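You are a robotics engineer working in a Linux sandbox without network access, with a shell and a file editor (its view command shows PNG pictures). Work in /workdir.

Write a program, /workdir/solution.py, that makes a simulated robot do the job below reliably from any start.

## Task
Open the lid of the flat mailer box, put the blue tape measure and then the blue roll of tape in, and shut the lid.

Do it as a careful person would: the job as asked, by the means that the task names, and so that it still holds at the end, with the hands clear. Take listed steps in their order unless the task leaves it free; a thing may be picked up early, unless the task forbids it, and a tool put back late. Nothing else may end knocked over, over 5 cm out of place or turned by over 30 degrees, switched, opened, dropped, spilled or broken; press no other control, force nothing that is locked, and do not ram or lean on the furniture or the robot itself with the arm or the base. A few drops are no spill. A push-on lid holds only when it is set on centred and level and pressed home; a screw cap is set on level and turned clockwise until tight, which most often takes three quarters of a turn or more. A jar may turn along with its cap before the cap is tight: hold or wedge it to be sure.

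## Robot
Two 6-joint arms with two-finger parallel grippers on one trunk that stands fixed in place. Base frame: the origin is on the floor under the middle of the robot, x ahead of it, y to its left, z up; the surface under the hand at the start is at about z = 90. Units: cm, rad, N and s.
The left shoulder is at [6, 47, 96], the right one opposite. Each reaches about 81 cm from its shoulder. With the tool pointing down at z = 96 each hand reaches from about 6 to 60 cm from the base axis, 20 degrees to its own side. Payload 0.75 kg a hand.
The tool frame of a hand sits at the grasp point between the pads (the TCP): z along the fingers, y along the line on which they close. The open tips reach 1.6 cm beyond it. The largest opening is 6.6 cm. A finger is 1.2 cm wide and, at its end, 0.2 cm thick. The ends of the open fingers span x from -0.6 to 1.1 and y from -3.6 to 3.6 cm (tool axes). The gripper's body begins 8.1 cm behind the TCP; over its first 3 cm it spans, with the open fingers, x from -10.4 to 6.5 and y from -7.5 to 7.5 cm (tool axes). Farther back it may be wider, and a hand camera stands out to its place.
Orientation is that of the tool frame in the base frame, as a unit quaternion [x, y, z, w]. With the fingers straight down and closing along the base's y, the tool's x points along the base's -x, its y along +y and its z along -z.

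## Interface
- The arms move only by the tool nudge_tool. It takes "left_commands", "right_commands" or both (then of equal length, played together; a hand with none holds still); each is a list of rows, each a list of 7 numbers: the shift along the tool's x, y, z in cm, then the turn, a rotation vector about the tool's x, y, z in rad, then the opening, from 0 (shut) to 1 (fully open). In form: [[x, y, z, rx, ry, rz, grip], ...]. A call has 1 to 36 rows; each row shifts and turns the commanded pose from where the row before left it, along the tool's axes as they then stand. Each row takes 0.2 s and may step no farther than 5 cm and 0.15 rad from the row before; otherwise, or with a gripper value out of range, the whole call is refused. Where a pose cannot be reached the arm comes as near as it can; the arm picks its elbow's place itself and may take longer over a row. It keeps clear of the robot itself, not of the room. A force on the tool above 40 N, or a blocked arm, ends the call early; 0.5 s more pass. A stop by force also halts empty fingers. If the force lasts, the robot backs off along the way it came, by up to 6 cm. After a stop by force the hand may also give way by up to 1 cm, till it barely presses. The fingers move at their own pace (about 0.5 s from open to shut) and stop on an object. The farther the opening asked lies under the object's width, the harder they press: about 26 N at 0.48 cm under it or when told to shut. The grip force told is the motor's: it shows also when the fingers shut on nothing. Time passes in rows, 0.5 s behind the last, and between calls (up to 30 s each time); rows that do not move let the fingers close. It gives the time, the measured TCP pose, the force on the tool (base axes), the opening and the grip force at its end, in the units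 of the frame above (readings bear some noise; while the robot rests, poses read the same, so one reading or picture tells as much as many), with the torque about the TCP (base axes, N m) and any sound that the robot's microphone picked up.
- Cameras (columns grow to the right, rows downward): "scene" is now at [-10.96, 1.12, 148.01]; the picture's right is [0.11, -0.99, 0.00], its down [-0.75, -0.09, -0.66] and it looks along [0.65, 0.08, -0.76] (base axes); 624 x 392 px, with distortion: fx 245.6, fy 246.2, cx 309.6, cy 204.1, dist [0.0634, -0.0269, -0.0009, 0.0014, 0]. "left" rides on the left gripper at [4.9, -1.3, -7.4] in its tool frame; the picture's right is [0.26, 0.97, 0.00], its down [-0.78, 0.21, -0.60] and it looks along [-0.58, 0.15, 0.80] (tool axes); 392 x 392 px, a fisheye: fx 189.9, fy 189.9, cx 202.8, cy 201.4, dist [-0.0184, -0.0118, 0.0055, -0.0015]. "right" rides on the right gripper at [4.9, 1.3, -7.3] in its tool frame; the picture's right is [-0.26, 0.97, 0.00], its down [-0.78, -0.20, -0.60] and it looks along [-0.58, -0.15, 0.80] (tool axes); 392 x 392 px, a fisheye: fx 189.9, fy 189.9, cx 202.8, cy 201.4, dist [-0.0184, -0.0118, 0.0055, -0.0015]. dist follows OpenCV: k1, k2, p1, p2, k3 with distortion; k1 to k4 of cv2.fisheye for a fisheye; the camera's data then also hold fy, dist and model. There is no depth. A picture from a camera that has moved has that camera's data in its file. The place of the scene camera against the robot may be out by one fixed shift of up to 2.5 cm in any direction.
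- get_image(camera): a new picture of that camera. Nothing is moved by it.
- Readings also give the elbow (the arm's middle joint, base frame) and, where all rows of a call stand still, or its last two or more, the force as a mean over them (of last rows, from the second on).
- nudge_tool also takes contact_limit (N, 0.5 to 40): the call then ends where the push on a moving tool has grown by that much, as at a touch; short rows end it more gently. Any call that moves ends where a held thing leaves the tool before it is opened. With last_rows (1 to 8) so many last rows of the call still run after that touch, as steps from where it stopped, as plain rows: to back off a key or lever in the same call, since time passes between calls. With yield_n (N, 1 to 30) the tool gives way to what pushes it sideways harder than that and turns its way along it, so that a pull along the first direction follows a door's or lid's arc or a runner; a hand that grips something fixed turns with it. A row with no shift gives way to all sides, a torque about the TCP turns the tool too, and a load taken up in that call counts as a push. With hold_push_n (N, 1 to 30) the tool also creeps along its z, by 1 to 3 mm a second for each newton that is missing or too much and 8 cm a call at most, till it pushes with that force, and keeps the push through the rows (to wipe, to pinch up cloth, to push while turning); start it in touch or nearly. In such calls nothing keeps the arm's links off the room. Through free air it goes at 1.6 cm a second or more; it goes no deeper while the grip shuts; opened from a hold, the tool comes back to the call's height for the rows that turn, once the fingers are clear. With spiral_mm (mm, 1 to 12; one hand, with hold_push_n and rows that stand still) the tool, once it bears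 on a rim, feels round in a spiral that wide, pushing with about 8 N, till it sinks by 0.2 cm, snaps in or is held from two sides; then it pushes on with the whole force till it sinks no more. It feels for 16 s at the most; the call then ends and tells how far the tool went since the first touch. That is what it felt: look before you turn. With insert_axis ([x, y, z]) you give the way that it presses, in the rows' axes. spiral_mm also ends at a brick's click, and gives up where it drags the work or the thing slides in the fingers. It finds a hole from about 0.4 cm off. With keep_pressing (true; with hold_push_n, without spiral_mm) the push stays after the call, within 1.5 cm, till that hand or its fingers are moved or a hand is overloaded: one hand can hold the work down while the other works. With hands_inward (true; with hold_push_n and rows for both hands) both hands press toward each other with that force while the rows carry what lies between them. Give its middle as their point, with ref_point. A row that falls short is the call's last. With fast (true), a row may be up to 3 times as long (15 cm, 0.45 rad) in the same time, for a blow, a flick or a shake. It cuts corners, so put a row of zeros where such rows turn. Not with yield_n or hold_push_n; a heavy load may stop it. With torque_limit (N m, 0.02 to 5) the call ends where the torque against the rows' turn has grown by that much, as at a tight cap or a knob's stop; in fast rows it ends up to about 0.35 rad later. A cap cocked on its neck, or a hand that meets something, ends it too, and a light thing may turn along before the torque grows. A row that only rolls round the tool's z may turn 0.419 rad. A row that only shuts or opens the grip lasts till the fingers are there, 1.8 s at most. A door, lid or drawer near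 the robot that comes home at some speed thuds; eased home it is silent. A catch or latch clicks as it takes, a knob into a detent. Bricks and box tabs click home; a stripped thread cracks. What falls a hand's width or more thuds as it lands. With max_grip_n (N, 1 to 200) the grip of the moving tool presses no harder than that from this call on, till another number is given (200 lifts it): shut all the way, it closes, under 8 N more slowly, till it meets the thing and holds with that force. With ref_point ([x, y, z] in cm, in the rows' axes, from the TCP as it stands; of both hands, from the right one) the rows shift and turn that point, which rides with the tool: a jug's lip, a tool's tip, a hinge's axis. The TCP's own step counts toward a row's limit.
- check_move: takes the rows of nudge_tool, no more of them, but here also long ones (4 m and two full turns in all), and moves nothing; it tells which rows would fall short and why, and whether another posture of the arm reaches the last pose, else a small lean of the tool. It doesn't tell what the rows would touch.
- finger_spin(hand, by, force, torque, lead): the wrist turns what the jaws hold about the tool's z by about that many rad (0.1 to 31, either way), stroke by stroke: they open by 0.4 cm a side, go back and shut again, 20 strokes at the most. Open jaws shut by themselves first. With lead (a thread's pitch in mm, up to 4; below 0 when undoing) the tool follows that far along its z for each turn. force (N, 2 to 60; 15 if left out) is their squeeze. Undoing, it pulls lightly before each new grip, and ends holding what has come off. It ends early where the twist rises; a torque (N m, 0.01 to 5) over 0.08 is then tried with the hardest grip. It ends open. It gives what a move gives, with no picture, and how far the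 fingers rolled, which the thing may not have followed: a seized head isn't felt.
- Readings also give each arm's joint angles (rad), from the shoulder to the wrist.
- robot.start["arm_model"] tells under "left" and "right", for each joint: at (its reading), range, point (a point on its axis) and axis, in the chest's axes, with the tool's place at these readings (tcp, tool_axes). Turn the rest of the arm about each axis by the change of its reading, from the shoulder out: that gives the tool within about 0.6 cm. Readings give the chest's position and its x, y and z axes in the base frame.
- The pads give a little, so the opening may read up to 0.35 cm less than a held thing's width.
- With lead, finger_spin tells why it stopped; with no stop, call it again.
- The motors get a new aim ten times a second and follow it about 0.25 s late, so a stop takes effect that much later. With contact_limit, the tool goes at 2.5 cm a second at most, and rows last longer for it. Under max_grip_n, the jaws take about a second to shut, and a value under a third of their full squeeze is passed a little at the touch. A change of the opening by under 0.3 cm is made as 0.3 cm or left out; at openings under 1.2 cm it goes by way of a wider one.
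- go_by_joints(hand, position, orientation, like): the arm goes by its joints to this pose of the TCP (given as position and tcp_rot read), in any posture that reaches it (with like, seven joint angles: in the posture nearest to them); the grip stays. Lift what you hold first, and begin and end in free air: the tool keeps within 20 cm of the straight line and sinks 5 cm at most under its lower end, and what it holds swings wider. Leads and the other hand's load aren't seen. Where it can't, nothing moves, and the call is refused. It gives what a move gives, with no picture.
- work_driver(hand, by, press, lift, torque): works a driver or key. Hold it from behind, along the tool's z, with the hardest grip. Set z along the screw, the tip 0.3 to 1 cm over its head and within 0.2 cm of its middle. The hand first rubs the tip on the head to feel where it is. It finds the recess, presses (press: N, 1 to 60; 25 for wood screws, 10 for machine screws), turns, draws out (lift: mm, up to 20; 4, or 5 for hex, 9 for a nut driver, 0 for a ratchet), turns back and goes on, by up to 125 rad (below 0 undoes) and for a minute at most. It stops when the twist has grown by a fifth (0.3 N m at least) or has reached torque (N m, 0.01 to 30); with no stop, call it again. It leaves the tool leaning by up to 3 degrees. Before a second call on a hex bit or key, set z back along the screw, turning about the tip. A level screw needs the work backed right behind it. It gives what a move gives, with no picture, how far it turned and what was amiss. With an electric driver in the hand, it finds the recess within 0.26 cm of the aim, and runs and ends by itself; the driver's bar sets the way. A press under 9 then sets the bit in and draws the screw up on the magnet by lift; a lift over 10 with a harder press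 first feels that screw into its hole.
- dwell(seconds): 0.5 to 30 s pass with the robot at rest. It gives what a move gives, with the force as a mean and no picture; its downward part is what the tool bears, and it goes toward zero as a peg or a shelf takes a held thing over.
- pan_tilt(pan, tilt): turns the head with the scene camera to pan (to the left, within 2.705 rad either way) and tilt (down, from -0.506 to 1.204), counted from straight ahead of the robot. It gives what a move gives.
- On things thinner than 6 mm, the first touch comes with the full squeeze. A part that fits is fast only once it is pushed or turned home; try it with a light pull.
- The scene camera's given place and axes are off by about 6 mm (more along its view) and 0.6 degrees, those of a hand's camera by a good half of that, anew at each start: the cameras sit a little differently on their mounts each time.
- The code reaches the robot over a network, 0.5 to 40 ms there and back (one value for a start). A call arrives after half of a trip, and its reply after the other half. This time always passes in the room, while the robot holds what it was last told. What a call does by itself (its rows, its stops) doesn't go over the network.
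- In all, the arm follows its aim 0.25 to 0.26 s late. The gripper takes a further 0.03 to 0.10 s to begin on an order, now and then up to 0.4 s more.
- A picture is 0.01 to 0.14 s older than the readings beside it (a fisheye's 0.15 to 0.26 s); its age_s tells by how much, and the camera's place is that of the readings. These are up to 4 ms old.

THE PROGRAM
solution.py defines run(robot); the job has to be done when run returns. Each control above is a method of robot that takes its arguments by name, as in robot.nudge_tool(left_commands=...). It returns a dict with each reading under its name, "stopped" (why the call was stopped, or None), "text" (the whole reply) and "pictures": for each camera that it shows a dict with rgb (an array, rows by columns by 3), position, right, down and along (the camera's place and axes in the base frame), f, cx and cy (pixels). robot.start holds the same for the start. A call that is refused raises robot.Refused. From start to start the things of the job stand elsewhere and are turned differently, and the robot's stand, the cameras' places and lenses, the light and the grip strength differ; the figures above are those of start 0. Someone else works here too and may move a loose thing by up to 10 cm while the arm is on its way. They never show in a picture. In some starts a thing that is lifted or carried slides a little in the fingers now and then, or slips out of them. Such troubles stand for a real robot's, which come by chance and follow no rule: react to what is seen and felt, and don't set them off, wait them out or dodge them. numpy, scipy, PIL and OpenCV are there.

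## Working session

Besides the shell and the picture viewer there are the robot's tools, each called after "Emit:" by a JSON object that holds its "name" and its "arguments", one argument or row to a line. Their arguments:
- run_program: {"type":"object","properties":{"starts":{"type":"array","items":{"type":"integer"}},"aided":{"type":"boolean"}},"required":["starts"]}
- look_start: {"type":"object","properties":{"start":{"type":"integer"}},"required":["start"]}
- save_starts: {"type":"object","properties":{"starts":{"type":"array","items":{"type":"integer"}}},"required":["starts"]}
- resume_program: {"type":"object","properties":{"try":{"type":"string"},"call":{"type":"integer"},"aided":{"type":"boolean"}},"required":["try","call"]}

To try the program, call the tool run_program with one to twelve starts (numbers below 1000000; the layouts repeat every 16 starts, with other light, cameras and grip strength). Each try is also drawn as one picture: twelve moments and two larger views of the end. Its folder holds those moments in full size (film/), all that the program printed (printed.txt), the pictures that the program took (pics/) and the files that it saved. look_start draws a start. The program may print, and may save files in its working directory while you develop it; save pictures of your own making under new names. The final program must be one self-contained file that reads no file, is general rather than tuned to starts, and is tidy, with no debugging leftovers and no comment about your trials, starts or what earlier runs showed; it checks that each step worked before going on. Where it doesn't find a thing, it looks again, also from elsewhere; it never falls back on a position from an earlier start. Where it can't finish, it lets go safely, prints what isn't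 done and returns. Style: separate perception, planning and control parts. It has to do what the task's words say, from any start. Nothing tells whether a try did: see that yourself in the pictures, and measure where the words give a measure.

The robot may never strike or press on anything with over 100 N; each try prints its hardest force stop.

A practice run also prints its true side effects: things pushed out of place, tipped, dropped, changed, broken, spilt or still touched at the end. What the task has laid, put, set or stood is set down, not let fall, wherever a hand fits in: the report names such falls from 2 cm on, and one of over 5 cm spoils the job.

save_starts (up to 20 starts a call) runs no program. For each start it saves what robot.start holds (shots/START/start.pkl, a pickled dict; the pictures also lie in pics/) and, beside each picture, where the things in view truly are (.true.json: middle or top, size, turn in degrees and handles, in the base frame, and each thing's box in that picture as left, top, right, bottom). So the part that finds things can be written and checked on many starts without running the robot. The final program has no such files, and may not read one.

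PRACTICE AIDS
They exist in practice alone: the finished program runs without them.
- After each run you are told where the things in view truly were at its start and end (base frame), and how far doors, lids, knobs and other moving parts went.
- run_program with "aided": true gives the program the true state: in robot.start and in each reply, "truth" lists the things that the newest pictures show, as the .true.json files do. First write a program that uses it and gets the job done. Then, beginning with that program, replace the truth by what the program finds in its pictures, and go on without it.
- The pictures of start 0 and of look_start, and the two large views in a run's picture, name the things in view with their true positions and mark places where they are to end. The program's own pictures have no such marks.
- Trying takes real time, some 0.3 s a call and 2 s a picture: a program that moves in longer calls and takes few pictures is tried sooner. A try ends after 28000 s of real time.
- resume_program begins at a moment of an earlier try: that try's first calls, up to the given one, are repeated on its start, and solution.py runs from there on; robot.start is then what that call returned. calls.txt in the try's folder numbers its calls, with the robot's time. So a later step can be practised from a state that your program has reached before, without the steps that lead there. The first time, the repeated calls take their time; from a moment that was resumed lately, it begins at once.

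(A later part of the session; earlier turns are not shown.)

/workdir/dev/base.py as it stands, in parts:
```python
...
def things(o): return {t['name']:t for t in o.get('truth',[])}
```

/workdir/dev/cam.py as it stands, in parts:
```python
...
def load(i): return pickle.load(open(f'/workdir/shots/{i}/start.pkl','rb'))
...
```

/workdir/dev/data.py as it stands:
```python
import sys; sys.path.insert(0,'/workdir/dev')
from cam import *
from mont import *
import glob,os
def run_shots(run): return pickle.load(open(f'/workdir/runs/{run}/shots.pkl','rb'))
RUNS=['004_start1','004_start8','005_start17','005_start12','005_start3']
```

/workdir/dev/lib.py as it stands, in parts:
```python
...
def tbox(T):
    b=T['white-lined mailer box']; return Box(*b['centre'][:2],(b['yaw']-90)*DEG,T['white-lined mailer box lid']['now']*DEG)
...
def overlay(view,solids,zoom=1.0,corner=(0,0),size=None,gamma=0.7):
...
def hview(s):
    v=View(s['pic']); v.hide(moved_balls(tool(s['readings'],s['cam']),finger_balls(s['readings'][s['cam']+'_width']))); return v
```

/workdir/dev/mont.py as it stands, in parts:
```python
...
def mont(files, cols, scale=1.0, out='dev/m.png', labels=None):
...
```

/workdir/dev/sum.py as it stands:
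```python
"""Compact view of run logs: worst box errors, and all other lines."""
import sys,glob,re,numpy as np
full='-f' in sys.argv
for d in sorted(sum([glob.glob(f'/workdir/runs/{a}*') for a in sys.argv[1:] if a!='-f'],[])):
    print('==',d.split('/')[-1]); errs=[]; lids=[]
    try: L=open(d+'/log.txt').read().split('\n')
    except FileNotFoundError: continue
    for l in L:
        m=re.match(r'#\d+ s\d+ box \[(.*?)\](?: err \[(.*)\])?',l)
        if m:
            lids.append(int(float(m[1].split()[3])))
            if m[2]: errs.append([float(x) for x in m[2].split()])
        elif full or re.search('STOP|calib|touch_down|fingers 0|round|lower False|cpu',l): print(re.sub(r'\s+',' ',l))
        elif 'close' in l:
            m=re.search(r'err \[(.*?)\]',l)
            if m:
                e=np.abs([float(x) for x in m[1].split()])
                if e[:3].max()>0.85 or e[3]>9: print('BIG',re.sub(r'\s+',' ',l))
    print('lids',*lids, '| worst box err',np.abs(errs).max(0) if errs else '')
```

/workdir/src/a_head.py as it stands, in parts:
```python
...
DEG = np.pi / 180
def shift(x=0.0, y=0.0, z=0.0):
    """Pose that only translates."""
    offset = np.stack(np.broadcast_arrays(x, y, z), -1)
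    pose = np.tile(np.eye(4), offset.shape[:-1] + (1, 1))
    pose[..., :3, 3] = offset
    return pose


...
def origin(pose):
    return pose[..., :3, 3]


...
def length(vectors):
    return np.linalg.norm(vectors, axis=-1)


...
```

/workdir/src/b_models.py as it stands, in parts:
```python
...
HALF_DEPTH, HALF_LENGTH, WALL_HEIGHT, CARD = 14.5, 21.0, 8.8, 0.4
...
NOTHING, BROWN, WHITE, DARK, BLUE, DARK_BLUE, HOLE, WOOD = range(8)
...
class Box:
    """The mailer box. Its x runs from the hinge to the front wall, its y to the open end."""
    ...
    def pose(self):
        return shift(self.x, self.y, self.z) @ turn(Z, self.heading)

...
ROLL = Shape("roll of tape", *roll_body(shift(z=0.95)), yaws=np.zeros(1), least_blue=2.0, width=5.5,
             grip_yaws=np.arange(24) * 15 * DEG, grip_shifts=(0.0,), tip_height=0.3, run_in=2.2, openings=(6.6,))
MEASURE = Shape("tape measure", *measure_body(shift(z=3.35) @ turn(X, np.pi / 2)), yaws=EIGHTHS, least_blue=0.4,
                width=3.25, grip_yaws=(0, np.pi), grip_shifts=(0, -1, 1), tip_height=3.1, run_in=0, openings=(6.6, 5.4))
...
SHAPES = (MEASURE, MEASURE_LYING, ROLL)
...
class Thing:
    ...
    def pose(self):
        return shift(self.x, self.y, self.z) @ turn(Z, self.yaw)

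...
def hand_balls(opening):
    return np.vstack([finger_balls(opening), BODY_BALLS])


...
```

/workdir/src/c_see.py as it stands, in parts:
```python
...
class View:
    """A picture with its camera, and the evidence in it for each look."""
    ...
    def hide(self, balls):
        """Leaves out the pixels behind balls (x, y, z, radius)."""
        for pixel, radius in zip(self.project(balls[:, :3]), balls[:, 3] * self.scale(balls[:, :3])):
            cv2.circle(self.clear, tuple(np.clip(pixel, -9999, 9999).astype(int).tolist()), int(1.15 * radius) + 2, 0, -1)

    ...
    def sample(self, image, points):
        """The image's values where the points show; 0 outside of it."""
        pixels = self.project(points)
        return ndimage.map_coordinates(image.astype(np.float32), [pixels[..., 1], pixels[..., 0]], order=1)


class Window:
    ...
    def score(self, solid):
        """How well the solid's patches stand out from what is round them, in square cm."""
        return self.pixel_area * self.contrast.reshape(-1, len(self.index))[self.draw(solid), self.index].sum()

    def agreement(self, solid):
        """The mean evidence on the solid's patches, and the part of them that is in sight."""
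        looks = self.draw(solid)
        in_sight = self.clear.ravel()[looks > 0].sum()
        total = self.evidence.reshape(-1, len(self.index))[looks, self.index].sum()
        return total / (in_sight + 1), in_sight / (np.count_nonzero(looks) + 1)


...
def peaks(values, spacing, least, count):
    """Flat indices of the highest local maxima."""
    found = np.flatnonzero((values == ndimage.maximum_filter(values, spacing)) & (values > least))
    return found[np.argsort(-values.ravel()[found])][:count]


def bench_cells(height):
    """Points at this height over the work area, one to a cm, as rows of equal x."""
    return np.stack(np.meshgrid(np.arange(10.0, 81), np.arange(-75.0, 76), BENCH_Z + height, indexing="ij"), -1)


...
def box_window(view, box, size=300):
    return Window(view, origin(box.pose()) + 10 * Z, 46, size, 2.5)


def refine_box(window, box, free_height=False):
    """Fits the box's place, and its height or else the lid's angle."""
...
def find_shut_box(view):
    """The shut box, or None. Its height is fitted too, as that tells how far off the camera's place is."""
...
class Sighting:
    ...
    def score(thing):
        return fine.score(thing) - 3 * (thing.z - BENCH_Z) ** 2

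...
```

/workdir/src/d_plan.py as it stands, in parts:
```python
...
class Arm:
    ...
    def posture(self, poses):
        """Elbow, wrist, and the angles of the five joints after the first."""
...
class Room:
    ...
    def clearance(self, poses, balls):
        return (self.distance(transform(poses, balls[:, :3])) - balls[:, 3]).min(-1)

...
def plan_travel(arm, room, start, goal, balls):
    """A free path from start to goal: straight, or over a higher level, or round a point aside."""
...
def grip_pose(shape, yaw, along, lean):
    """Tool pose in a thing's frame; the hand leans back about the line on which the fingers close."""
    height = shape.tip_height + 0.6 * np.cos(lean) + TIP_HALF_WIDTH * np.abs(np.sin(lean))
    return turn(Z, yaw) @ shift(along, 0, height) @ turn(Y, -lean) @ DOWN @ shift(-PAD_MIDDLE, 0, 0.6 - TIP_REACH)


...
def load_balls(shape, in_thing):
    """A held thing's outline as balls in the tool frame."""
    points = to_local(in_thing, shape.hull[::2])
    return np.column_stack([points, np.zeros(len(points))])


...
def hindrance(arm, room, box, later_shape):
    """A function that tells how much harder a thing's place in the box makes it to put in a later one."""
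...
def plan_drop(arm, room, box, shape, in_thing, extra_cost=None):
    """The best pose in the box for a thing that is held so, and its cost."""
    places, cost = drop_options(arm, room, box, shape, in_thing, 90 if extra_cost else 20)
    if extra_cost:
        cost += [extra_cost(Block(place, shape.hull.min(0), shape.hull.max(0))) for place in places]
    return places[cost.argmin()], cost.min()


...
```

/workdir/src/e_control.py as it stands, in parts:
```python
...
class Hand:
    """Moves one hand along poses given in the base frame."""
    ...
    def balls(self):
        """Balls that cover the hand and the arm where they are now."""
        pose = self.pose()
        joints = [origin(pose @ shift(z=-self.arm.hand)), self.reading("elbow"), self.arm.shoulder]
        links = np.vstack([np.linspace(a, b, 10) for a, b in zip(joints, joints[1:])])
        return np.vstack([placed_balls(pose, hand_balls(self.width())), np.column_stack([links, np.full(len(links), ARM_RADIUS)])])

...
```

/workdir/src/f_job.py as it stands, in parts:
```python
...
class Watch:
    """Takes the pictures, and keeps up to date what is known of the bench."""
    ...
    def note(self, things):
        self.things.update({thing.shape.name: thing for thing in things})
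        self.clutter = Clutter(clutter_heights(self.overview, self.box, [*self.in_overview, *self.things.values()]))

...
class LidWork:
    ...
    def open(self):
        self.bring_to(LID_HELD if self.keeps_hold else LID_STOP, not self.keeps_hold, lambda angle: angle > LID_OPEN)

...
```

```bash
cd /workdir; cat runs/007_start2/log.txt runs/007_start12/log.txt; python dev/sum.py -f 007_start3 | cut -c1-200 | head -70
```

```text
#2 s0 find_box [ 40.9 -10.3  -4.6   0. ] err [-0.2  2.   0.4  0. ] offset [0.  0.  0.5]
#3 s1 survey roll [32.8 22.  90.   0. ] err [-0.   2.5  0.   0. ] tape [46.  22.7 90.  33.9] err [ 0.6  2.7  0.  -0.1]
#5 s2 calibrate True [ 41.4 -12.1  -4.6   0. ] err [0.3 0.2 0.4 0. ] offset [ 0.5 -1.8  0.5]
#7 s3 box [ 41.4 -12.1  -4.8   0. ] err [0.3 0.2 0.2 0. ]
#8 s4 survey roll [33.2 20.1 90.   0. ] err [0.4 0.6 0.  0. ] tape [46.4 20.8 90.  31.8] err [ 1.   0.8  0.  -2.2]
#10 s5 box [ 41.4 -12.1  -4.9   0. ] err [0.3 0.2 0.1 0. ]
#12 s6 box [ 41.4 -12.1  -4.8   0. ] err [0.3 0.2 0.2 0. ]
#15 s6 forked left 20.5 [ 34.8  27.6  20.4  13.2   6.   -1.2  -1.2  -1.2  -1.2  -8.4 -15.6 -22.8 -30. ] [ 10.  10.   0.   0.   0.   0.   0.   0.   0.   0. -10. -10. -10.]
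#17 s7 box [ 41.4 -12.3  -4.4  20.1] err [0.2 0.1 0.6 0.9]
#19 s8 box [ 41.  -12.4  -4.   49.2] err [ 0.2 -0.  -0.   0.2]
#22 s10 box [ 241.8   91.3 -266.7    0. ] err [201.4 103.6  96.3 -83.3]
#24 s11 box [ 238.8   88.1 -253.1    7.3] err [198.4 100.4 109.9 -76.5]
#25 s12 box [ 238.8   87.9 -253.1    4.1] err [198.4 100.2 109.9 -79.7]
cpu 22
#2 s0 find_box [13.2 -8.3 84.9  0. ] err [-24.5   4.5  89.9   0. ] offset [  0.    0.  -15.3]
#3 s1 survey
#5 s2 calibrate True [ 14.3 -10.   84.9   0. ] err [-23.4   2.8  89.9   0. ] offset [  1.1  -1.7 -15.3]
cpu 7
== 007_start3
#2 s0 find_box [ 37.7 -15.2 176.6 0. ] err [-1.2 -0.5 -0.4 0. ] offset [ 0. 0. -1.4]
#3 s1 survey roll [30.3 34.5 90. 0. ] err [-1.7 -0.4 0. 0. ] tape [44.5 37.8 90. -6.6] err [-1.5 -0.4 0. 3.4]
#5 s2 calibrate True [ 38.4 -15.8 176.6 0. ] err [-0.5 -1.1 -0.4 0. ] offset [ 0.7 -0.6 -1.4]
#8 s4 survey roll [31. 33.8 90. 0. ] err [-1. -1.1 0. 0. ] tape [45.2 37.2 90. -7.5] err [-0.8 -1. 0. 2.5]
#13 s6 forked right 23 [13.2 6. -1.2 -1.2 -1.2 -1.2 -1.2 -1.2 -1.2 -8.4] [0. 0. 0. 0. 0. 0. 0. 0. 0. 0.]
#24 s13 survey roll [31. 33.8 90. 0. ] err [-1. -1.1 0. 0. ] tape [45.2 37.2 90. -8. ] err [-0.8 -1. 0. 2. ]
#27 s14 close tape [ 46.6 38. 90.6 -11.2] err [ 0.6 -0.2 0.6 -1.2] hand [ 42.8 37.6 104.6]
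#30 s15 close tape [ 47.1 38.2 90.3 -17.9] err [ 1.1 0. 0.3 -7.9] hand [ 44.1 38.5 104.8]
#34 s16 close tape [ 45.8 38.3 90.7 -13.8] err [-0.2 0.1 0.7 -3.8] hand [ 46.7 38.3 100.1]
#39 s16 lower True [ 0.3 -0.1 1.8] [ 1.8 -0.8 7.9]
#44 s17 close tape [ 48.7 36.9 91.4 -10.9] err [ 2.7 -1.3 1.4 -0.9] hand [45.4 38.3 95.8]
#47 s18 close tape [ 45.8 38.1 91. -13.3] err [-0.2 -0.1 1. -3.3] hand [ 45.1 38.5 100. ]
#50 s19 close tape [ 46. 38.4 90.9 -12.2] err [ 0. 0.2 0.9 -2.2] hand [ 43.5 38.8 104. ]
#54 s20 close tape [ 46.3 38. 90.8 -14.4] err [ 0.3 -0.2 0.8 -4.4] hand [ 45.7 38.5 100.8]
#57 s20 lower True [ 0.3 -0. 0.5] [1.9 0.3 7.4]
#61 s21 close tape [49. 37.8 91.1 8.8] err [ 3. -0.4 1.1 18.8] hand [46.1 38. 95.9]
#64 s22 close tape [ 45.5 38.2 90.7 -13.1] err [-0.5 -0. 0.7 -3.1] hand [ 45.9 38. 100. ]
#67 s23 close tape [ 45.9 38.4 90.8 -12.4] err [-0.1 0.2 0.8 -2.4] hand [ 43.3 38.8 104. ]
#71 s24 close tape [ 45.6 38.2 90.8 -12.8] err [-0.4 -0. 0.8 -2.8] hand [ 45.5 38.5 100.7]
#76 s24 lower True [ 0.2 -0.1 1.3] [ 0.8 -1. 8.4]
#80 s25 close tape [ 45.8 37.9 90.8 -11.2] err [-0.2 -0.3 0.8 -1.2] hand [45.3 38.2 96.1]
#83 s25 fingers 0 3.2 at [45.4 38. 95.7] lean 36
#89 s26 touch_down [ 0.1 -0.2 0.6] aim [ 0. -0. 0.2] [ 9.6 -17.3 15. ]
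#90 s26 fingers 5.25 5.28 at [43.8 -5.1 95.7] lean 36
#93 s27 close tape [ 45.7 -5.9 90.3 -38.3] err [ 0.7 -1.4 -0.1 -0.3] hand [ 43.7 -4.9 105.1]
#96 s29 survey roll [31. 33.8 90. 0. ] err [-1. -1.1 0. 0. ]
#99 s30 close roll [32.9 35. 90.4 0. ] err [0.9 0.1 0.4 0. ] hand [28.1 35.7 99.7]
#102 s31 close roll [32.7 35.2 90.3 0. ] err [0.7 0.3 0.3 0. ] hand [ 29.5 37. 100.2]
#106 s32 close roll [32.4 35. 90.3 0. ] err [0.4 0.1 0.3 0. ] hand [30.8 36.3 95.5]
#108 s32 lower True [ 0.1 -0.1 0.1] [1.6 0.7 8.4]
#111 s33 close roll [32.2 34.8 90.3 0. ] err [ 0.2 -0.1 0.3 0. ] hand [30.5 36. 92.5]
 #112 STOP stopped in row 2 (left hand): the force on the tool passed its limit at 40 N (the readings are from after the stop); the commanded pose is now the measured one 
#113 s33 fingers 6.6 6.53 at [31. 35.6 92.2] lean 20
#117 s35 survey roll [31. 33.8 90. 0. ] err [-1. -1.1 0. 0. ]
#120 s36 close roll [32.8 35. 90.4 0. ] err [0.8 0.1 0.4 0. ] hand [27.9 35.7 99.8]
#123 s37 close roll [32.8 35.2 90.3 0. ] err [0.8 0.3 0.3 0. ] hand [ 29.5 37. 100.3]
#127 s38 close roll [32.4 35. 90.3 0. ] err [0.4 0.1 0.3 0. ] hand [30.7 36.4 95.3]
#129 s38 lower True [ 0. -0.1 0.2] [0.4 0.5 8.6]
#132 s39 close roll [32.2 34.8 90.3 0. ] err [ 0.2 -0.1 0.3 0. ] hand [30.4 36. 92.6]
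 #133 STOP stopped in row 2 (left hand): the force on the tool passed its limit at 40 N (the readings are from after the stop); the commanded pose is now the measured one 
#134 s39 fingers 6.6 6.57 at [30.9 35.7 92.2] lean 20
#138 s41 survey roll [31. 33.8 90. 0. ] err [-1. -1.1 0. 0. ]
#141 s42 close roll [32.8 35. 90.5 0. ] err [0.8 0.1 0.5 0. ] hand [27.9 35.7 99.7]
#144 s43 close roll [32.7 35.2 90.3 0. ] err [0.7 0.3 0.3 0. ] hand [ 29.4 37.1 100.3]
#148 s44 close roll [32.4 35. 90.3 0. ] err [0.4 0.1 0.3 0. ] hand [30.6 36.3 95.3]
#150 s44 lower True [ 0.1 -0.1 0. ] [0.7 0.3 8.5]
#153 s45 close roll [32.3 34.8 90.3 0. ] err [ 0.3 -0.1 0.3 0. ] hand [30.4 36. 92.5]
 #154 STOP stopped in row 2 (left hand): the force on the tool passed its limit at 40 N (the readings are from after the stop); the commanded pose is now the measured one 
#155 s45 fingers 6.6 6.57 at [31.1 35.6 92.2] lean 20
#159 s47 survey roll [31. 33.8 90. 0. ] err [-1. -1.1 0. 0. ]
#162 s48 close roll [32.8 35. 90.4 0. ] err [0.8 0.1 0.4 0. ] hand [28.1 35.5 99.8]
#165 s49 close roll [32.8 35.2 90.4 0. ] err [0.8 0.3 0.4 0. ] hand [ 29.5 36.8 100.1]
#169 s50 close roll [32.4 35. 90.4 0. ] err [0.4 0.1 0.4 0. ] hand [31. 36.2 95.5]
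#174 s50 lower True [ 0.2 -0. 1. ] [ 0.1 -1.2 8.4]
#178 s51 close roll [32.3 34.8 90.3 0. ] err [ 0.3 -0.1 0.3 0. ] hand [30.4 36.2 92.7]
#181 s51 fingers 0 4.95 at [32.3 34.8 92.4] lean 20
#189 s52 touch_down [ 0.4 -0.3 0.1] aim [ 0. -0. -1.2] [ 6.3 -14.2 18.8]
#190 s52 fingers 6.6 6.57 at [34.9 -5.1 92.5] lean 21
#193 s53 close roll [ 35.8 -4.9 90.7 -21. ] err [ 0.3 -1. 0.3 0. ] hand [ 34.8 -4.7 100.9]
#194 s53 fingers 6.6 6.6 at [ 34.8 -4.7 101. ] lean 19
cpu 119

lids 0 0 0 19 46 73 99 99 100 100 100 100 100 100 100 87 44 17 0 0 | worst box err [0.9 1.1 0.8 1.4]
```

```bash
cd /workdir && cut -c1-170 runs/007_start8/log.txt | head -48
```

```text
#2 s0 find_box [ 44.3 -17.4 179.6   0. ] err [ 0.3  0.9 -0.4  0. ] offset [0.  0.  1.1]
#3 s1 survey tape [ 39.7  37.9  90.  -38.8] err [ 0.6  1.3  0.  -5.8] roll [32.9 19.2 90.   0. ] err [0.3 1.1 0.  0. ]
#5 s2 calibrate True [ 43.6 -18.7 179.6   0. ] err [-0.4 -0.4 -0.4  0. ] offset [-0.7 -1.3  1.1]
#7 s3 box [ 43.6 -18.7 179.7   0. ] err [-0.4 -0.4 -0.3  0. ]
#8 s4 survey tape [ 39.   36.5  90.  -40.2] err [-0.1 -0.1  0.  -7.2] roll [32.3 17.9 90.   0. ] err [-0.3 -0.2  0.   0. ]
#9 s5 box [ 43.6 -18.8 179.3   0.7] err [-0.4 -0.5 -0.7  0.7]
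#11 s6 box [ 43.7 -18.7 179.3   0.3] err [-0.3 -0.4 -0.7  0.3]
#14 s6 forked right 20.5 [ 13.2   6.   -1.2  -1.2  -1.2  -1.2  -1.2  -8.4 -15.6 -22.8] [0. 0. 0. 0. 0. 0. 0. 0. 0. 0.]
#16 s7 box [ 43.6 -18.7 180.2  20.5] err [-0.5 -0.4  0.2  0.4]
#18 s8 box [ 43.5 -18.6 180.   49. ] err [-0.5 -0.3 -0.   0. ]
#20 s9 box [ 43.3 -18.7 179.8  75.1] err [-0.7 -0.4 -0.2  0.1]
#22 s10 box [ 43.6 -18.8 179.7 100. ] err [-0.4 -0.5 -0.3  1.8]
#23 s11 box [ 43.4 -18.6 179.7 100. ] err [-0.6 -0.3 -0.3  1.3]
#24 s12 box [ 43.4 -18.6 179.2 101.9] err [-0.6 -0.3 -0.8  2.8]
#25 s13 survey tape [ 39.   36.5  90.  -41.5] err [-0.1 -0.1  0.  -8.5] roll [32.3 17.9 90.   0. ] err [-0.3 -0.2  0.   0. ]
#28 s14 close tape [ 39.4  36.4  90.  -35.5] err [ 0.3 -0.2  0.  -2.5] hand [ 36.9  38.5 104. ]
#32 s15 close tape [ 39.2  36.4  90.2 -33.6] err [ 0.1 -0.2  0.2 -0.6] hand [ 38.9  36.7 100. ]
#37 s15 lower True [ 0.1 -0.2  1.2] [1.3 0.  7.1]
#41 s16 close tape [31.1 39.1 90.8  2. ] err [-8.   2.5  0.8 35. ] hand [38.8 36.7 95.5]
#44 s17 close tape [ 39.   36.6  90.  -32.3] err [-0.1 -0.   0.   0.7] hand [ 38.5  36.9 100.1]
#47 s18 close tape [ 39.6  36.4  90.1 -33. ] err [ 0.5 -0.2  0.1 -0. ] hand [ 36.4  38.3 103.1]
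#51 s19 close tape [ 39.3  36.4  90.1 -31.4] err [ 0.2 -0.2  0.1  1.6] hand [ 39.2  36.6 100. ]
#56 s19 lower True [-0.2 -0.2  0.8] [ 2.5 -0.3  6.7]
#60 s20 close tape [ 39.   36.2  90.6 -35.5] err [-0.1 -0.4  0.6 -2.5] hand [38.8 36.6 95.3]
#63 s20 fingers 0 3.19 at [38.6 36.5 95.7] lean 44
#64 s21 box [ 43.6 -18.7 179.7 112.2] err [-0.4 -0.4 -0.3 -0.1]
#70 s21 touch_down [-0.1 -0.1  2.8] aim [0.  0.  0.2] [ 13.7 -21.   22. ]
#71 s21 fingers 5.25 5.19 at [ 35.4 -10.   98.2] lean 46
#74 s22 close tape [ 32.3 -12.5  90.    7. ] err [ -1.3   0.2   0.9 -68. ] hand [ 35.4  -9.5 104.9]
#76 s23 box [ 42.9 -25.1 186.4  99.4] err [-0.5 -0.5 -0.6  1.7]
#77 s24 survey roll [32.3 17.9 90.   0. ] err [-0.3 -0.2  0.   0. ]
#80 s25 close roll [32.7 17.8 89.7  0. ] err [ 0.1 -0.3 -0.3  0. ] hand [31.1 22.5 99.7]
#84 s26 close roll [32.7 17.5 89.6  0. ] err [ 0.1 -0.6 -0.4  0. ] hand [32.2 20.2 94.8]
#86 s26 lower True [ 0.1 -0.1  0. ] [ 2.2 -0.5  8. ]
#89 s27 close roll [32.6 17.5 89.6  0. ] err [ 0.  -0.6 -0.4  0. ] hand [32.2 19.9 91.8]
  #90 STOP stopped in row 2 (left hand): the force on the tool passed its limit at 40 N (the readings are from after the stop); the commanded pose is now the measured one
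#91 s27 fingers 6.6 6.59 at [32.4 19.5 91.8] lean 36
#94 s28 box [ 42.9 -25.1 186.3  99.7] err [-0.5 -0.5 -0.7  2. ]
#95 s29 survey roll [32.3 17.9 90.   0. ] err [-0.3 -0.2  0.   0. ]
#98 s30 close roll [32.7 17.8 89.7  0. ] err [ 0.1 -0.3 -0.3  0. ] hand [ 31.1  22.5 100. ]
#102 s31 close roll [32.7 17.6 89.6  0. ] err [ 0.1 -0.5 -0.4  0. ] hand [32.1 20.2 94.8]
#104 s31 lower True [ 0.  -0.2  0.1] [ 2.3 -1.1  8.2]
#107 s32 close roll [32.6 17.5 89.6  0. ] err [-0.  -0.6 -0.4  0. ] hand [32.  19.9 91.9]
  #108 STOP stopped in row 2 (left hand): the force on the tool passed its limit at 40 N (the readings are from after the stop); the commanded pose is now the measured on
#109 s32 fingers 6.6 6.59 at [32.3 19.2 91.8] lean 36
#112 s33 box [ 42.9 -24.9 186.5  99.1] err [-0.5 -0.3 -0.5  1.4]
#113 s34 survey roll [32.3 17.9 90.   0. ] err [-0.3 -0.2  0.   0. ]
#116 s35 close roll [32.8 17.8 89.7  0. ] err [ 0.2 -0.3 -0.3  0. ] hand [ 31.1  22.7 100. ]
```

```bash
cd /workdir && ls runs/007_start8/film | head -20; sed -n 62,76p runs/007_start8/calls.txt; cat > dev/shots.py <<'EOF'
"""Shows logged shots with the program's beliefs drawn in: shots.py RUN i j k ... [-z zoom]"""
from lib import *
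def load_run(run): return pickle.load(open(glob.glob(f'/workdir/runs/{run}')[0]+'/shots.pkl','rb'))
def things_of(s): return {k:Thing(SHAPES[v[0]],*v[1:]) for k,v in s['things'].items()}
class FakeLink:
    def __init__(s,start,r): s.start=start; s.readings=r
def shot_view(d,s,mask=True):
    if s['cam']=='scene':
        v=View(s['pic'],s['offset'])
        if mask:
            for side in('left','right'): v.hide(Hand(FakeLink(d['start'],s['readings']),side).balls())
        return v
    return hview(s) if mask else View(s['pic'])
if __name__=='__main__':
    d=load_run(sys.argv[1]); ims=[];lab=[]
    for i in map(int,sys.argv[2:]):
        s=d['shots'][i]; v=shot_view(d,s); im=overlay(v,([Box(**s['box'])] if s['box'] else [])+list(things_of(s).values()))
        im[v.clear==0]=(im[v.clear==0]*0.7+np.array([0,0,50])).astype(np.uint8)
        ims.append(cv2.copyMakeBorder(im,0,0,0,624-im.shape[1],cv2.BORDER_CONSTANT)); lab.append(f"s{i} #{s['n']}")
    mont(ims,2,1.2,'/workdir/dev/m0.png',lab)
EOF
cd dev && python shots.py 007_start8 21 22 23 16
```

```text
00_0s.png
01_19s.png
02_37s.png
03_54s.png
04_93s.png
05_131s.png
06_179s.png
07_220s.png
08_259s.png
09_286s.png
10_304s.png
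11_314s.png
62 112.0 s nudge_tool
63 113.9 s nudge_tool
64 113.9 s get_image
65 116.3 s nudge_tool
66 123.8 s nudge_tool
67 124.7 s nudge_tool
68 125.4 s nudge_tool
69 126.8 s nudge_tool
70 127.7 s nudge_tool
71 128.6 s nudge_tool
72 130.9 s nudge_tool
73 131.9 s dwell
74 131.9 s get_image
75 143.8 s nudge_tool
76 143.8 s get_image
```

View /workdir/dev/m0.png

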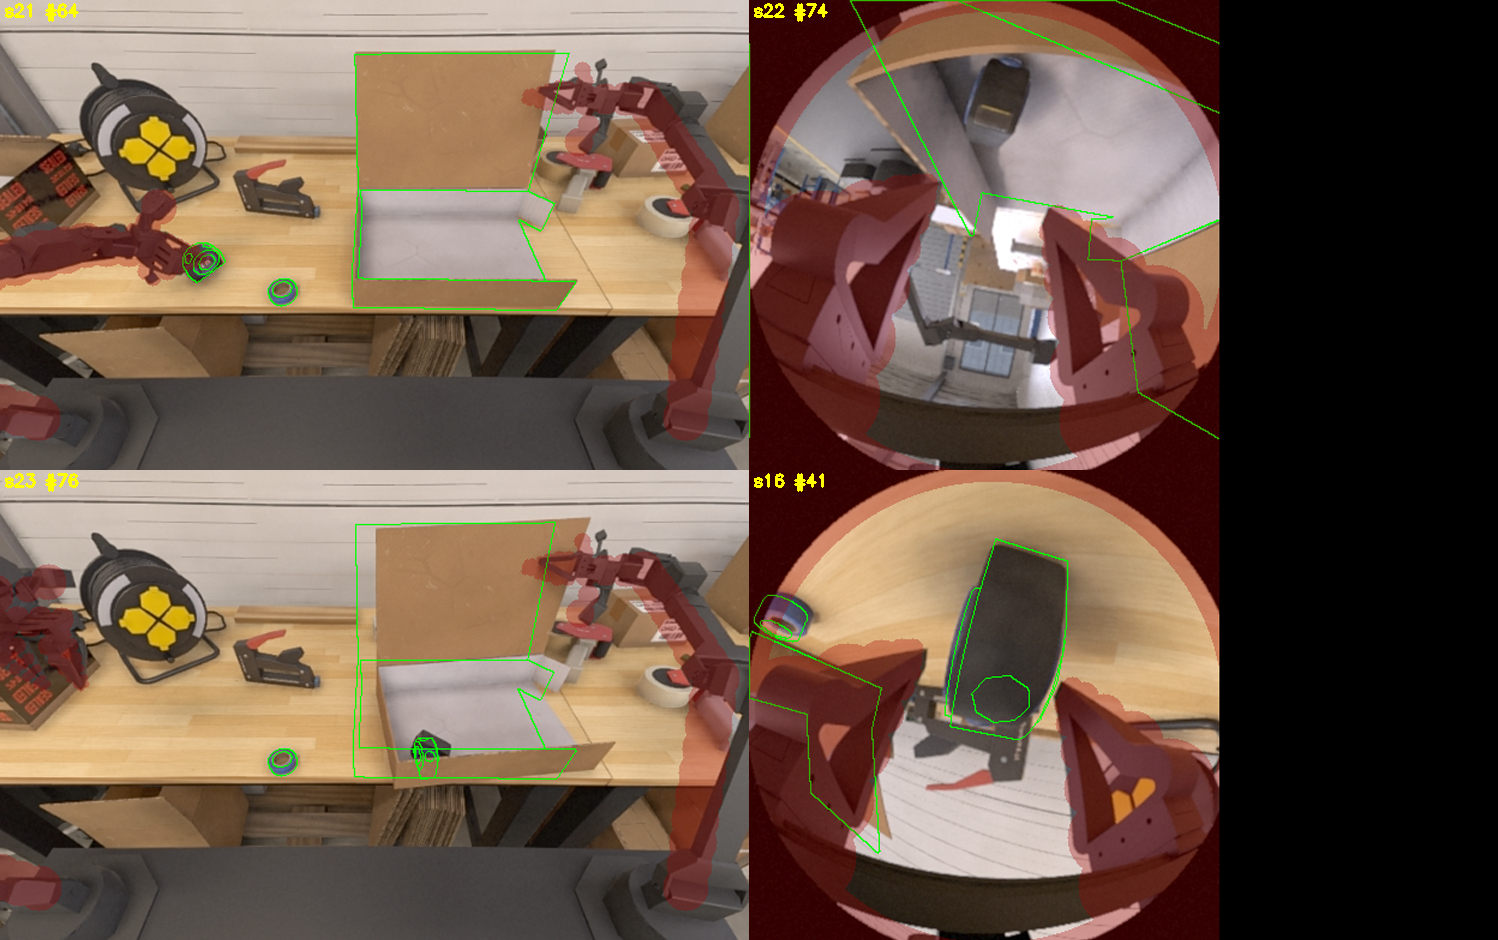

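```bash
cd /workdir/dev && cat > t_carry.py <<'EOF'
from shots import *
d=load_run('007_start8'); S=d['shots']
def watch_at(i,over):
    s=S[i]; w=Watch(None,None); w.box=Box(**S[i+1]['box']) if S[i+1]['box'] else None; w.things=things_of(s)
    w.overview=shot_view(d,S[over]); w.in_overview=list(things_of(S[over+1]).values()); w.note([]); return w
w=watch_at(21,13); H=Hand(FakeLink(d['start'],S[21]['readings']),'left'); th=w.things['tape measure']
room=w.room(without='tape measure'); in_thing=grip_pose(MEASURE,0,0,44*DEG)
print(np.linalg.inv(th.pose())@H.pose()); print(in_thing)
ex=hindrance(H.arm,room,w.box,ROLL)
place,c=plan_drop(H.arm,room,w.box,MEASURE,in_thing,ex); print('place',origin(place),c)
balls=np.vstack([hand_balls(3.2),load_balls(MEASURE,in_thing)])
path=plan_travel(H.arm,room,shift(z=2.5)@th.pose()@in_thing,shift(z=2.5)@place@in_thing,balls)
for p,c in zip(path,room.clearance(path,balls)): print(origin(p),'%.1f'%c,'span %.1f'%length(H.arm.posture(p)[1]-H.arm.shoulder))
EOF
python t_carry.py
```

```text
[[-0.72  0.    0.69 -0.48]
 [ 0.01  1.   -0.   -0.02]
 [-0.69  0.   -0.72  5.1 ]
 [ 0.    0.    0.    1.  ]]
[[-0.72  0.    0.69 -0.51]
 [ 0.    1.    0.    0.  ]
 [-0.69  0.   -0.72  5.02]
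 [ 0.    0.    0.    1.  ]]
place [46.94 -8.71 90.4 ] 17.2652510101641
[38.63 36.52 99.92] 15.4 span 28.2
[ 38.63  36.52 101.75] 16.3 span 29.4
[ 38.63  36.52 103.58] 17.0 span 30.7
[ 38.63  36.52 105.42] 17.0 span 32.0
[ 38.97  34.57 105.42] 16.4 span 32.5
[ 39.32  32.62 105.42] 15.1 span 33.1
[ 39.66  30.67 105.42] 13.6 span 33.8
[ 40.01  28.72 105.42] 12.2 span 34.5
[ 40.35  26.77 105.42] 11.0 span 35.4
[ 40.7   24.81 105.42] 10.0 span 36.3
[ 41.04  22.86 105.42] 9.3 span 37.3
[ 41.39  20.91 105.42] 9.1 span 38.4
[ 41.73  18.96 105.42] 9.1 span 39.6
[ 42.08  17.01 105.42] 9.3 span 40.8
[ 42.43  15.06 105.42] 9.4 span 42.0
[ 42.77  13.11 105.42] 9.2 span 43.3
[ 43.12  11.16 105.42] 7.7 span 44.7
[ 43.46   9.21 105.42] 5.8 span 46.1
[ 43.81   7.26 105.42] 3.9 span 47.5
[ 44.15   5.3  105.42] 2.3 span 49.0
[ 44.5    3.35 105.42] 1.6 span 50.5
[ 44.84   1.4  105.42] 1.6 span 52.0
[ 45.19  -0.55 105.42] 2.3 span 53.5
[ 45.54  -2.5  105.42] 3.9 span 55.1
[ 45.88  -4.45 105.42] 5.7 span 56.7
[ 46.23  -6.4  105.42] 6.9 span 58.3
[ 46.57  -8.35 105.42] 7.3 span 59.9
[ 46.57  -8.35 103.54] 6.0 span 59.2
[ 46.57  -8.35 101.67] 4.4 span 58.6
[46.57 -8.35 99.79] 2.9 span 57.9
[46.57 -8.35 97.92] 1.8 span 57.4
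```

```bash
cd /workdir/dev && python - <<'EOF'
from shots import *
ims=[]
d=load_run('007_start12'); s=d['shots'][0]; v=shot_view(d,s)
def ev(v,look): return cv2.cvtColor(((v.evidence[look]*v.clear+1)*127).astype(np.uint8),cv2.COLOR_GRAY2BGR)
b=find_shut_box(v); print(b); ims+=[overlay(v,[b]),ev(v,BROWN)]
cells = bench_cells(WALL_HEIGHT / 2)[:, :, 0]
brown = ndimage.uniform_filter(v.sample(v.evidence[BROWN] * v.clear, cells), (29, 39))
print(cells.reshape(-1, 3)[peaks(brown, 15, 0.1, 4)],brown.ravel()[peaks(brown, 15, 0.1, 4)])
tb=tbox(s['truth']); w=box_window(v,tb); r=refine_box(w,tb,True); print(r,w.score(r),w.agreement(r),w.score(b),w.agreement(b))
d=load_run('007_start2'); s=d['shots'][9]; v=shot_view(d,s); tb=tbox(s['truth']); print(tb)
im=overlay(v,[tb]); im[v.clear==0]=im[v.clear==0]//2+np.array([0,0,60],np.uint8); ims+=[im,ev(v,BROWN)]
w=box_window(v,tb); print(w.score(tb),w.agreement(tb)); r=refine_box(w,tb); print(r,w.score(r),w.agreement(r))
mont(ims,2,1.2,'/workdir/dev/m0.png',['12','12','2','2'])
EOF
```

```text
Box(x=np.float64(13.187666455999976), y=np.float64(-8.251290009702618), heading=np.float64(1.4820817890268325), lid=np.float64(0.0), z=np.float64(105.32709744212107))
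[[ 46.  -16.   94.4]
 [ 80.  -31.   94.4]
 [ 10.  -75.   94.4]] [0.99 0.4  0.16]
Box(x=np.float64(39.45115831152946), y=np.float64(-13.350788200205223), heading=np.float64(-0.09695435709058112), lid=np.float64(0.0), z=np.float64(90.05680710537067)) 446.524139 (np.float32(0.94089204), np.float64(0.9998891475446181)) -118.2861523125 (np.float32(-0.2961375), np.float64(0.9660402113886553))
Box(x=40.4, y=-12.3, heading=-0.05235987755982989, lid=1.4521139376592822, z=90.0)
-364.128157 (np.float32(-0.7787684), np.float64(0.984236251615804))
Box(x=np.float64(135.16572851528406), y=np.float64(54.74312463258006), heading=np.float64(1.3215952548718806), lid=np.float64(2.6179938779914944), z=np.float64(90.0)) 10.083173945312499 (np.float32(0.11454965), np.float64(0.9995381062355658))
```

View /workdir/dev/m0.png

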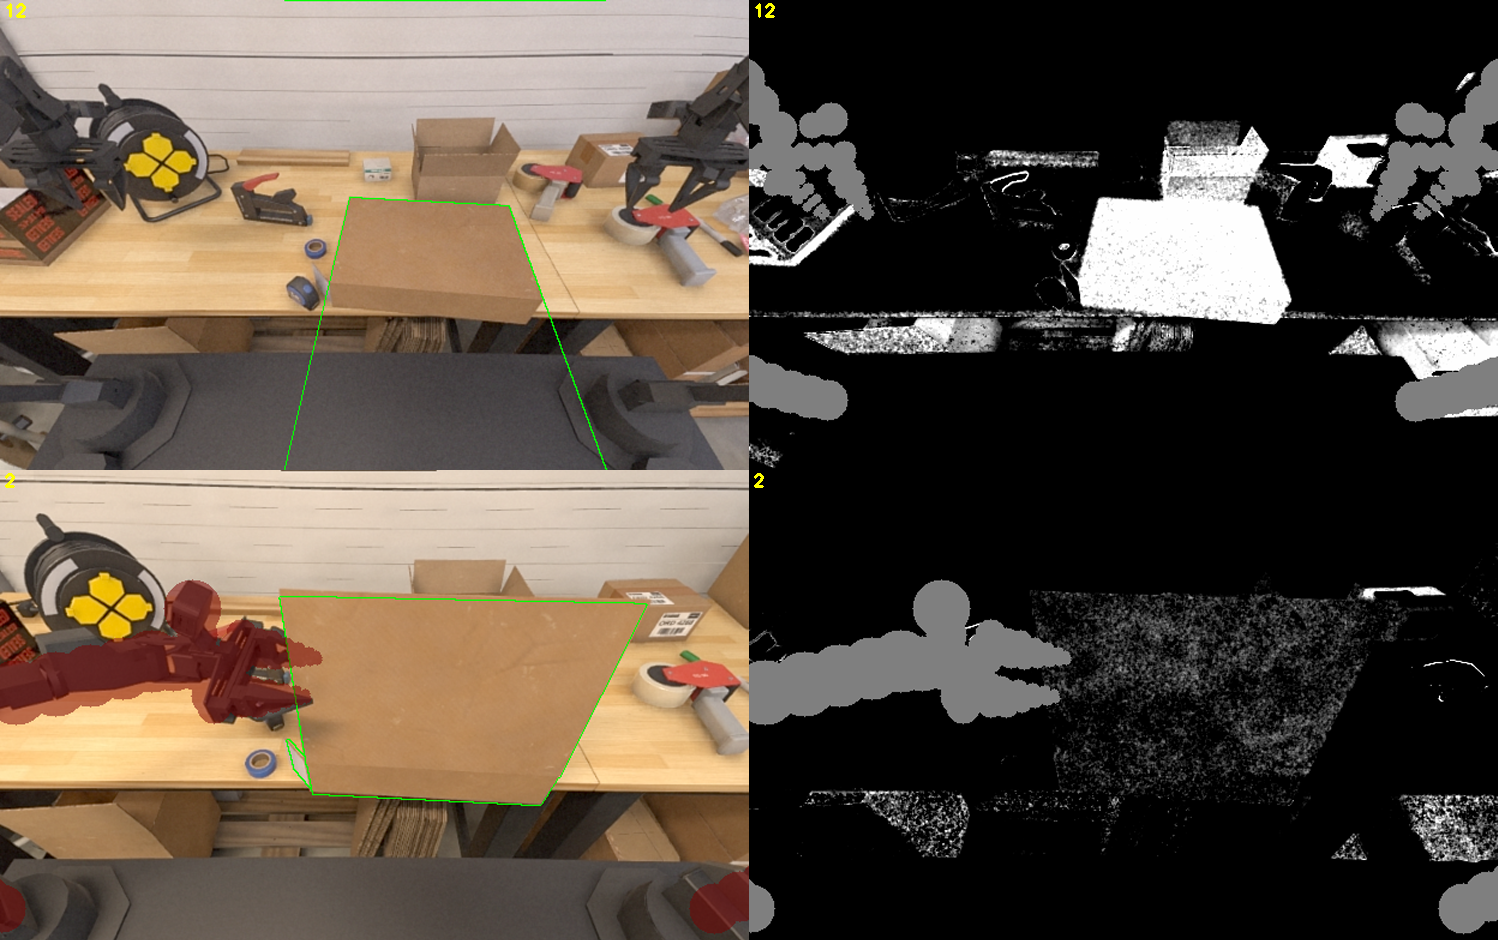

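```bash
cd /workdir/dev && python - <<'EOF'
from shots import *
def ref(rgb):
    red, green, blue = np.moveaxis(np.log(cv2.GaussianBlur(rgb.astype(np.float32), (0, 0), 0.5) + 4), -1, 0)
    tint, cool, light = red + 0.5 * blue - 1.5 * green, blue - red, red
    warm = (cool < -0.45) & (cool > -1.2) & (rgb[..., 0] < 246)
    if warm.sum()<10: return None
    wood = warm & (light >= np.percentile(light[warm], 65))
    return np.array([np.median(v[wood]) for v in (tint,cool,light)]),warm.sum()
for run in('007_start2','006_start1','007_start8'):
    d=load_run(run); print(run,'start',[(c,ref(p['rgb'])) for c,p in d['start']['pictures'].items()])
    for i,s in enumerate(d['shots'][:34]):
        rgb=s['pic']['rgb']
        if s['cam']=='scene':
            if i%2==0: print(i,'scene wall',rgb[20:50,200:260].mean((0,1)),'wood',rgb[225:250,40:100].mean((0,1)),'trunk',rgb[350:380,250:300].mean((0,1)),ref(rgb))
        else: print(i,'hand body',rgb[360:380,180:220].mean((0,1)),ref(rgb))
EOF
```

```text
007_start2 start [('scene', (array([ 0.03, -0.88,  5.38], dtype=float32), np.int64(107339))), ('right', (array([-0.  , -0.65,  5.47], dtype=float32), np.int64(50145))), ('left', (array([ 0.01, -0.86,  5.4 ], dtype=float32), np.int64(34379)))]
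0 scene wall [218.38 192.08 165.82] wood [253.97 199.99 117.27] trunk [65.4  56.96 50.2 ] (array([ 0.03, -0.89,  5.38], dtype=float32), np.int64(105962))
2 scene wall [218.72 192.25 165.94] wood [254.12 205.85 121.55] trunk [64.97 56.54 49.93] (array([ 0.04, -0.87,  5.34], dtype=float32), np.int64(97017))
4 scene wall [218.41 192.08 165.82] wood [254.03 200.23 117.43] trunk [65.38 56.93 50.19] (array([ 0.03, -0.89,  5.38], dtype=float32), np.int64(105803))
6 scene wall [219.16 192.81 166.67] wood [253.9  204.42 121.02] trunk [64.67 56.24 49.41] (array([ 0.03, -0.88,  5.39], dtype=float32), np.int64(103551))
8 scene wall [219.21 192.59 166.42] wood [253.94 203.47 119.74] trunk [64.26 55.81 48.93] (array([ 0.04, -0.92,  5.32], dtype=float32), np.int64(105768))
10 scene wall [218.72 192.39 166.24] wood [253.98 206.91 122.82] trunk [63.99 55.05 48.1 ] (array([ 0.1 , -0.92,  5.17], dtype=float32), np.int64(102324))
12 scene wall [218.78 192.5  166.28] wood [254.04 206.65 122.64] trunk [64.16 55.17 48.14] (array([ 0.07, -0.92,  5.2 ], dtype=float32), np.int64(104731))
006_start1 start [('scene', (array([ 0.04, -0.72,  5.43], dtype=float32), np.int64(102295))), ('right', (array([ 0.07, -0.69,  5.41], dtype=float32), np.int64(28075))), ('left', (array([ 0.  , -0.56,  5.5 ], dtype=float32), np.int64(53344)))]
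0 scene wall [226.56 208.83 196.19] wood [251.36 208.08 138.95] trunk [66.9  60.22 58.67] (array([ 0.04, -0.71,  5.43], dtype=float32), np.int64(101960))
2 scene wall [226.31 208.5  195.91] wood [253.22 213.59 144.29] trunk [66.09 59.56 58.04] (array([ 0.04, -0.7 ,  5.43], dtype=float32), np.int64(95118))
4 scene wall [226.55 208.84 196.16] wood [251.43 208.25 139.08] trunk [66.93 60.2  58.66] (array([ 0.04, -0.71,  5.43], dtype=float32), np.int64(101879))
6 scene wall [228.62 211.41 198.99] wood [249.94 207.2  138.55] trunk [65.86 59.22 57.63] (array([ 0.04, -0.7 ,  5.44], dtype=float32), np.int64(101907))
8 scene wall [228.45 210.5  197.63] wood [251.08 208.37 139.29] trunk [65.39 58.59 56.87] (array([ 0.04, -0.75,  5.41], dtype=float32), np.int64(105931))
10 scene wall [228.29 210.92 198.29] wood [179.15 150.52 106.42] trunk [62.93 55.97 54.15] (array([ 0.04, -0.7 ,  5.41], dtype=float32), np.int64(99411))
12 scene wall [229.21 211.8  199.13] wood [88.93 75.88 61.3 ] trunk [61.87 55.38 53.74] (array([ 0.04, -0.7 ,  5.42], dtype=float32), np.int64(100960))
14 scene wall [229.   211.56 198.94] wood [251.8  209.76 140.96] trunk [62.1  55.53 53.94] (array([ 0.04, -0.7 ,  5.43], dtype=float32), np.int64(102094))
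15 hand body [74.64 61.69 52.11] (array([ 0.05, -0.76,  5.45], dtype=float32), np.int64(51018))
16 hand body [79.44 65.84 55.21] (array([ 0.06, -0.78,  5.44], dtype=float32), np.int64(45510))
17 hand body [75.39 61.87 51.49] (array([ 0.05, -0.7 ,  5.48], dtype=float32), np.int64(63525))
18 scene wall [229.14 211.72 199.08] wood [242.86 204.74 138.96] trunk [61.61 55.08 53.5 ] (array([ 0.04, -0.7 ,  5.42], dtype=float32), np.int64(100560))
19 hand body [69.57 60.38 56.95] (array([ 0.18, -0.81,  5.08], dtype=float32), np.int64(33651))
20 scene wall [229.16 211.7  199.07] wood [252.17 211.35 142.84] trunk [62.08 55.53 53.93] (array([ 0.04, -0.71,  5.43], dtype=float32), np.int64(101018))
22 hand body [74.68 61.54 51.31] (array([ 0.04, -0.65,  5.48], dtype=float32), np.int64(81804))
23 hand body [76.77 62.7  51.75] (array([ 0.05, -0.72,  5.49], dtype=float32), np.int64(85278))
24 hand body [78.67 64.06 52.71] (array([ 0.05, -0.75,  5.46], dtype=float32), np.int64(83409))
26 hand body [67.64 57.41 51.48] (array([ 0.06, -0.66,  5.39], dtype=float32), np.int64(29249))
28 scene wall [229.17 211.76 199.07] wood [77.92 66.72 55.19] trunk [61.79 55.28 53.67] (array([ 0.04, -0.7 ,  5.43], dtype=float32), np.int64(101263))
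30 scene wall [228.07 210.5  197.87] wood [253.53 216.65 148.  ] trunk [63.95 56.66 54.7 ] (array([ 0.05, -0.71,  5.37], dtype=float32), np.int64(102021))
32 scene wall [228.59 211.14 198.52] wood [251.13 208.78 139.74] trunk [65.43 58.84 57.18] (array([ 0.04, -0.72,  5.44], dtype=float32), np.int64(103133))
007_start8 start [('scene', (array([ 0.03, -0.75,  5.2 ], dtype=float32), np.int64(109256))), ('right', (array([ 0.06, -0.65,  5.46], dtype=float32), np.int64(47340))), ('left', (array([ 0.04, -0.69,  5.48], dtype=float32), np.int64(37291)))]
0 scene wall [172.   155.93 142.69] wood [210.73 160.4   97.12] trunk [47.75 43.12 40.74] (array([ 0.03, -0.74,  5.25], dtype=float32), np.int64(103978))
2 scene wall [182.88 165.93 151.89] wood [169.34 130.64  82.37] trunk [50.68 45.76 43.33] (array([ 0.03, -0.73,  5.27], dtype=float32), np.int64(94729))
4 scene wall [182.72 165.8  151.81] wood [222.52 170.53 104.2 ] trunk [51.34 46.4  43.92] (array([ 0.03, -0.73,  5.31], dtype=float32), np.int64(104036))
6 scene wall [182.93 166.03 152.09] wood [223.76 172.04 105.48] trunk [51.06 46.12 43.54] (array([ 0.03, -0.74,  5.29], dtype=float32), np.int64(104798))
8 scene wall [182.67 165.81 151.88] wood [223.12 171.3  104.85] trunk [50.39 45.44 42.87] (array([ 0.03, -0.73,  5.32], dtype=float32), np.int64(92162))
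10 scene wall [181.99 164.84 150.76] wood [223.09 171.21 104.79] trunk [51.04 46.02 43.48] (array([ 0.03, -0.74,  5.31], dtype=float32), np.int64(99909))
12 scene wall [181.95 164.75 150.68] wood [223.15 171.27 104.83] trunk [51.03 46.1  43.54] (array([ 0.03, -0.74,  5.31], dtype=float32), np.int64(99842))
14 hand body [29.78 21.7  13.41] (array([ 0.04, -0.69,  5.44], dtype=float32), np.int64(66112))
15 hand body [26.18 18.53 11.16] (array([ 0.05, -0.68,  5.36], dtype=float32), np.int64(71407))
16 hand body [26.25 18.33 10.51] (array([ 0.05, -0.67,  5.33], dtype=float32), np.int64(73566))
17 hand body [27.85 20.27 12.94] (array([ 0.04, -0.68,  5.43], dtype=float32), np.int64(69784))
18 hand body [22.61 16.82 11.56] (array([ 0.04, -0.67,  5.41], dtype=float32), np.int64(70561))
19 hand body [27.38 19.61 12.06] (array([ 0.05, -0.68,  5.41], dtype=float32), np.int64(70313))
20 hand body [27.57 19.7  11.57] (array([ 0.05, -0.66,  5.41], dtype=float32), np.int64(73007))
22 hand body [28.56 19.66 11.88] (array([ 0.18, -0.81,  4.81], dtype=float32), np.int64(36348))
24 scene wall [182.21 164.95 150.86] wood [223.59 171.75 105.28] trunk [51.12 46.1  43.55] (array([ 0.03, -0.74,  5.32], dtype=float32), np.int64(100071))
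25 hand body [26.54 18.72 11.26] (array([ 0.04, -0.67,  5.31], dtype=float32), np.int64(69191))
26 hand body [28.02 19.67 11.57] (array([ 0.04, -0.67,  5.26], dtype=float32), np.int64(74226))
27 hand body [25.82 17.69  9.6 ] (array([ 0.05, -0.68,  5.11], dtype=float32), np.int64(74813))
28 scene wall [182.22 165.04 150.97] wood [223.53 171.75 105.29] trunk [51.12 46.18 43.63] (array([ 0.03, -0.74,  5.32], dtype=float32), np.int64(100378))
30 hand body [26.94 19.06 11.61] (array([ 0.04, -0.67,  5.32], dtype=float32), np.int64(68499))
31 hand body [25.38 17.43  9.71] (array([ 0.04, -0.67,  5.2 ], dtype=float32), np.int64(74305))
32 hand body [27.79 19.12 10.25] (array([ 0.06, -0.68,  5.17], dtype=float32), np.int64(74220))
```

Emit:
{"name": "save_starts", "arguments": {
  "starts": [16,17,18,19,20,21,22,23,24,25,26,27,28,29,30,31,32,33,34,35]
}}

```text
shots/16: start.pkl, pics/000_scene.true.json, pics/000_right.true.json, pics/000_left.true.json
shots/17: start.pkl, pics/000_scene.true.json, pics/000_right.true.json, pics/000_left.true.json
shots/18: start.pkl, pics/000_scene.true.json, pics/000_right.true.json, pics/000_left.true.json
shots/19: start.pkl, pics/000_scene.true.json, pics/000_right.true.json, pics/000_left.true.json
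shots/20: start.pkl, pics/000_scene.true.json, pics/000_right.true.json, pics/000_left.true.json
shots/21: start.pkl, pics/000_scene.true.json, pics/000_right.true.json, pics/000_left.true.json
shots/22: start.pkl, pics/000_scene.true.json, pics/000_right.true.json, pics/000_left.true.json
shots/23: start.pkl, pics/000_scene.true.json, pics/000_right.true.json, pics/000_left.true.json
shots/24: start.pkl, pics/000_scene.true.json, pics/000_right.true.json, pics/000_left.true.json
shots/25: start.pkl, pics/000_scene.true.json, pics/000_right.true.json, pics/000_left.true.json
shots/26: start.pkl, pics/000_scene.true.json, pics/000_right.true.json, pics/000_left.true.json
shots/27: start.pkl, pics/000_scene.true.json, pics/000_right.true.json, pics/000_left.true.json
shots/28: start.pkl, pics/000_scene.true.json, pics/000_right.true.json, pics/000_left.true.json
shots/29: start.pkl, pics/000_scene.true.json, pics/000_right.true.json, pics/000_left.true.json
shots/30: start.pkl, pics/000_scene.true.json, pics/000_right.true.json, pics/000_left.true.json
shots/31: start.pkl, pics/000_scene.true.json, pics/000_right.true.json, pics/000_left.true.json
shots/32: start.pkl, pics/000_scene.true.json, pics/000_right.true.json, pics/000_left.true.json
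shots/33: start.pkl, pics/000_scene.true.json, pics/000_right.true.json, pics/000_left.true.json
shots/34: start.pkl, pics/000_scene.true.json, pics/000_right.true.json, pics/000_left.true.json
shots/35: start.pkl, pics/000_scene.true.json, pics/000_right.true.json, pics/000_left.true.json
```

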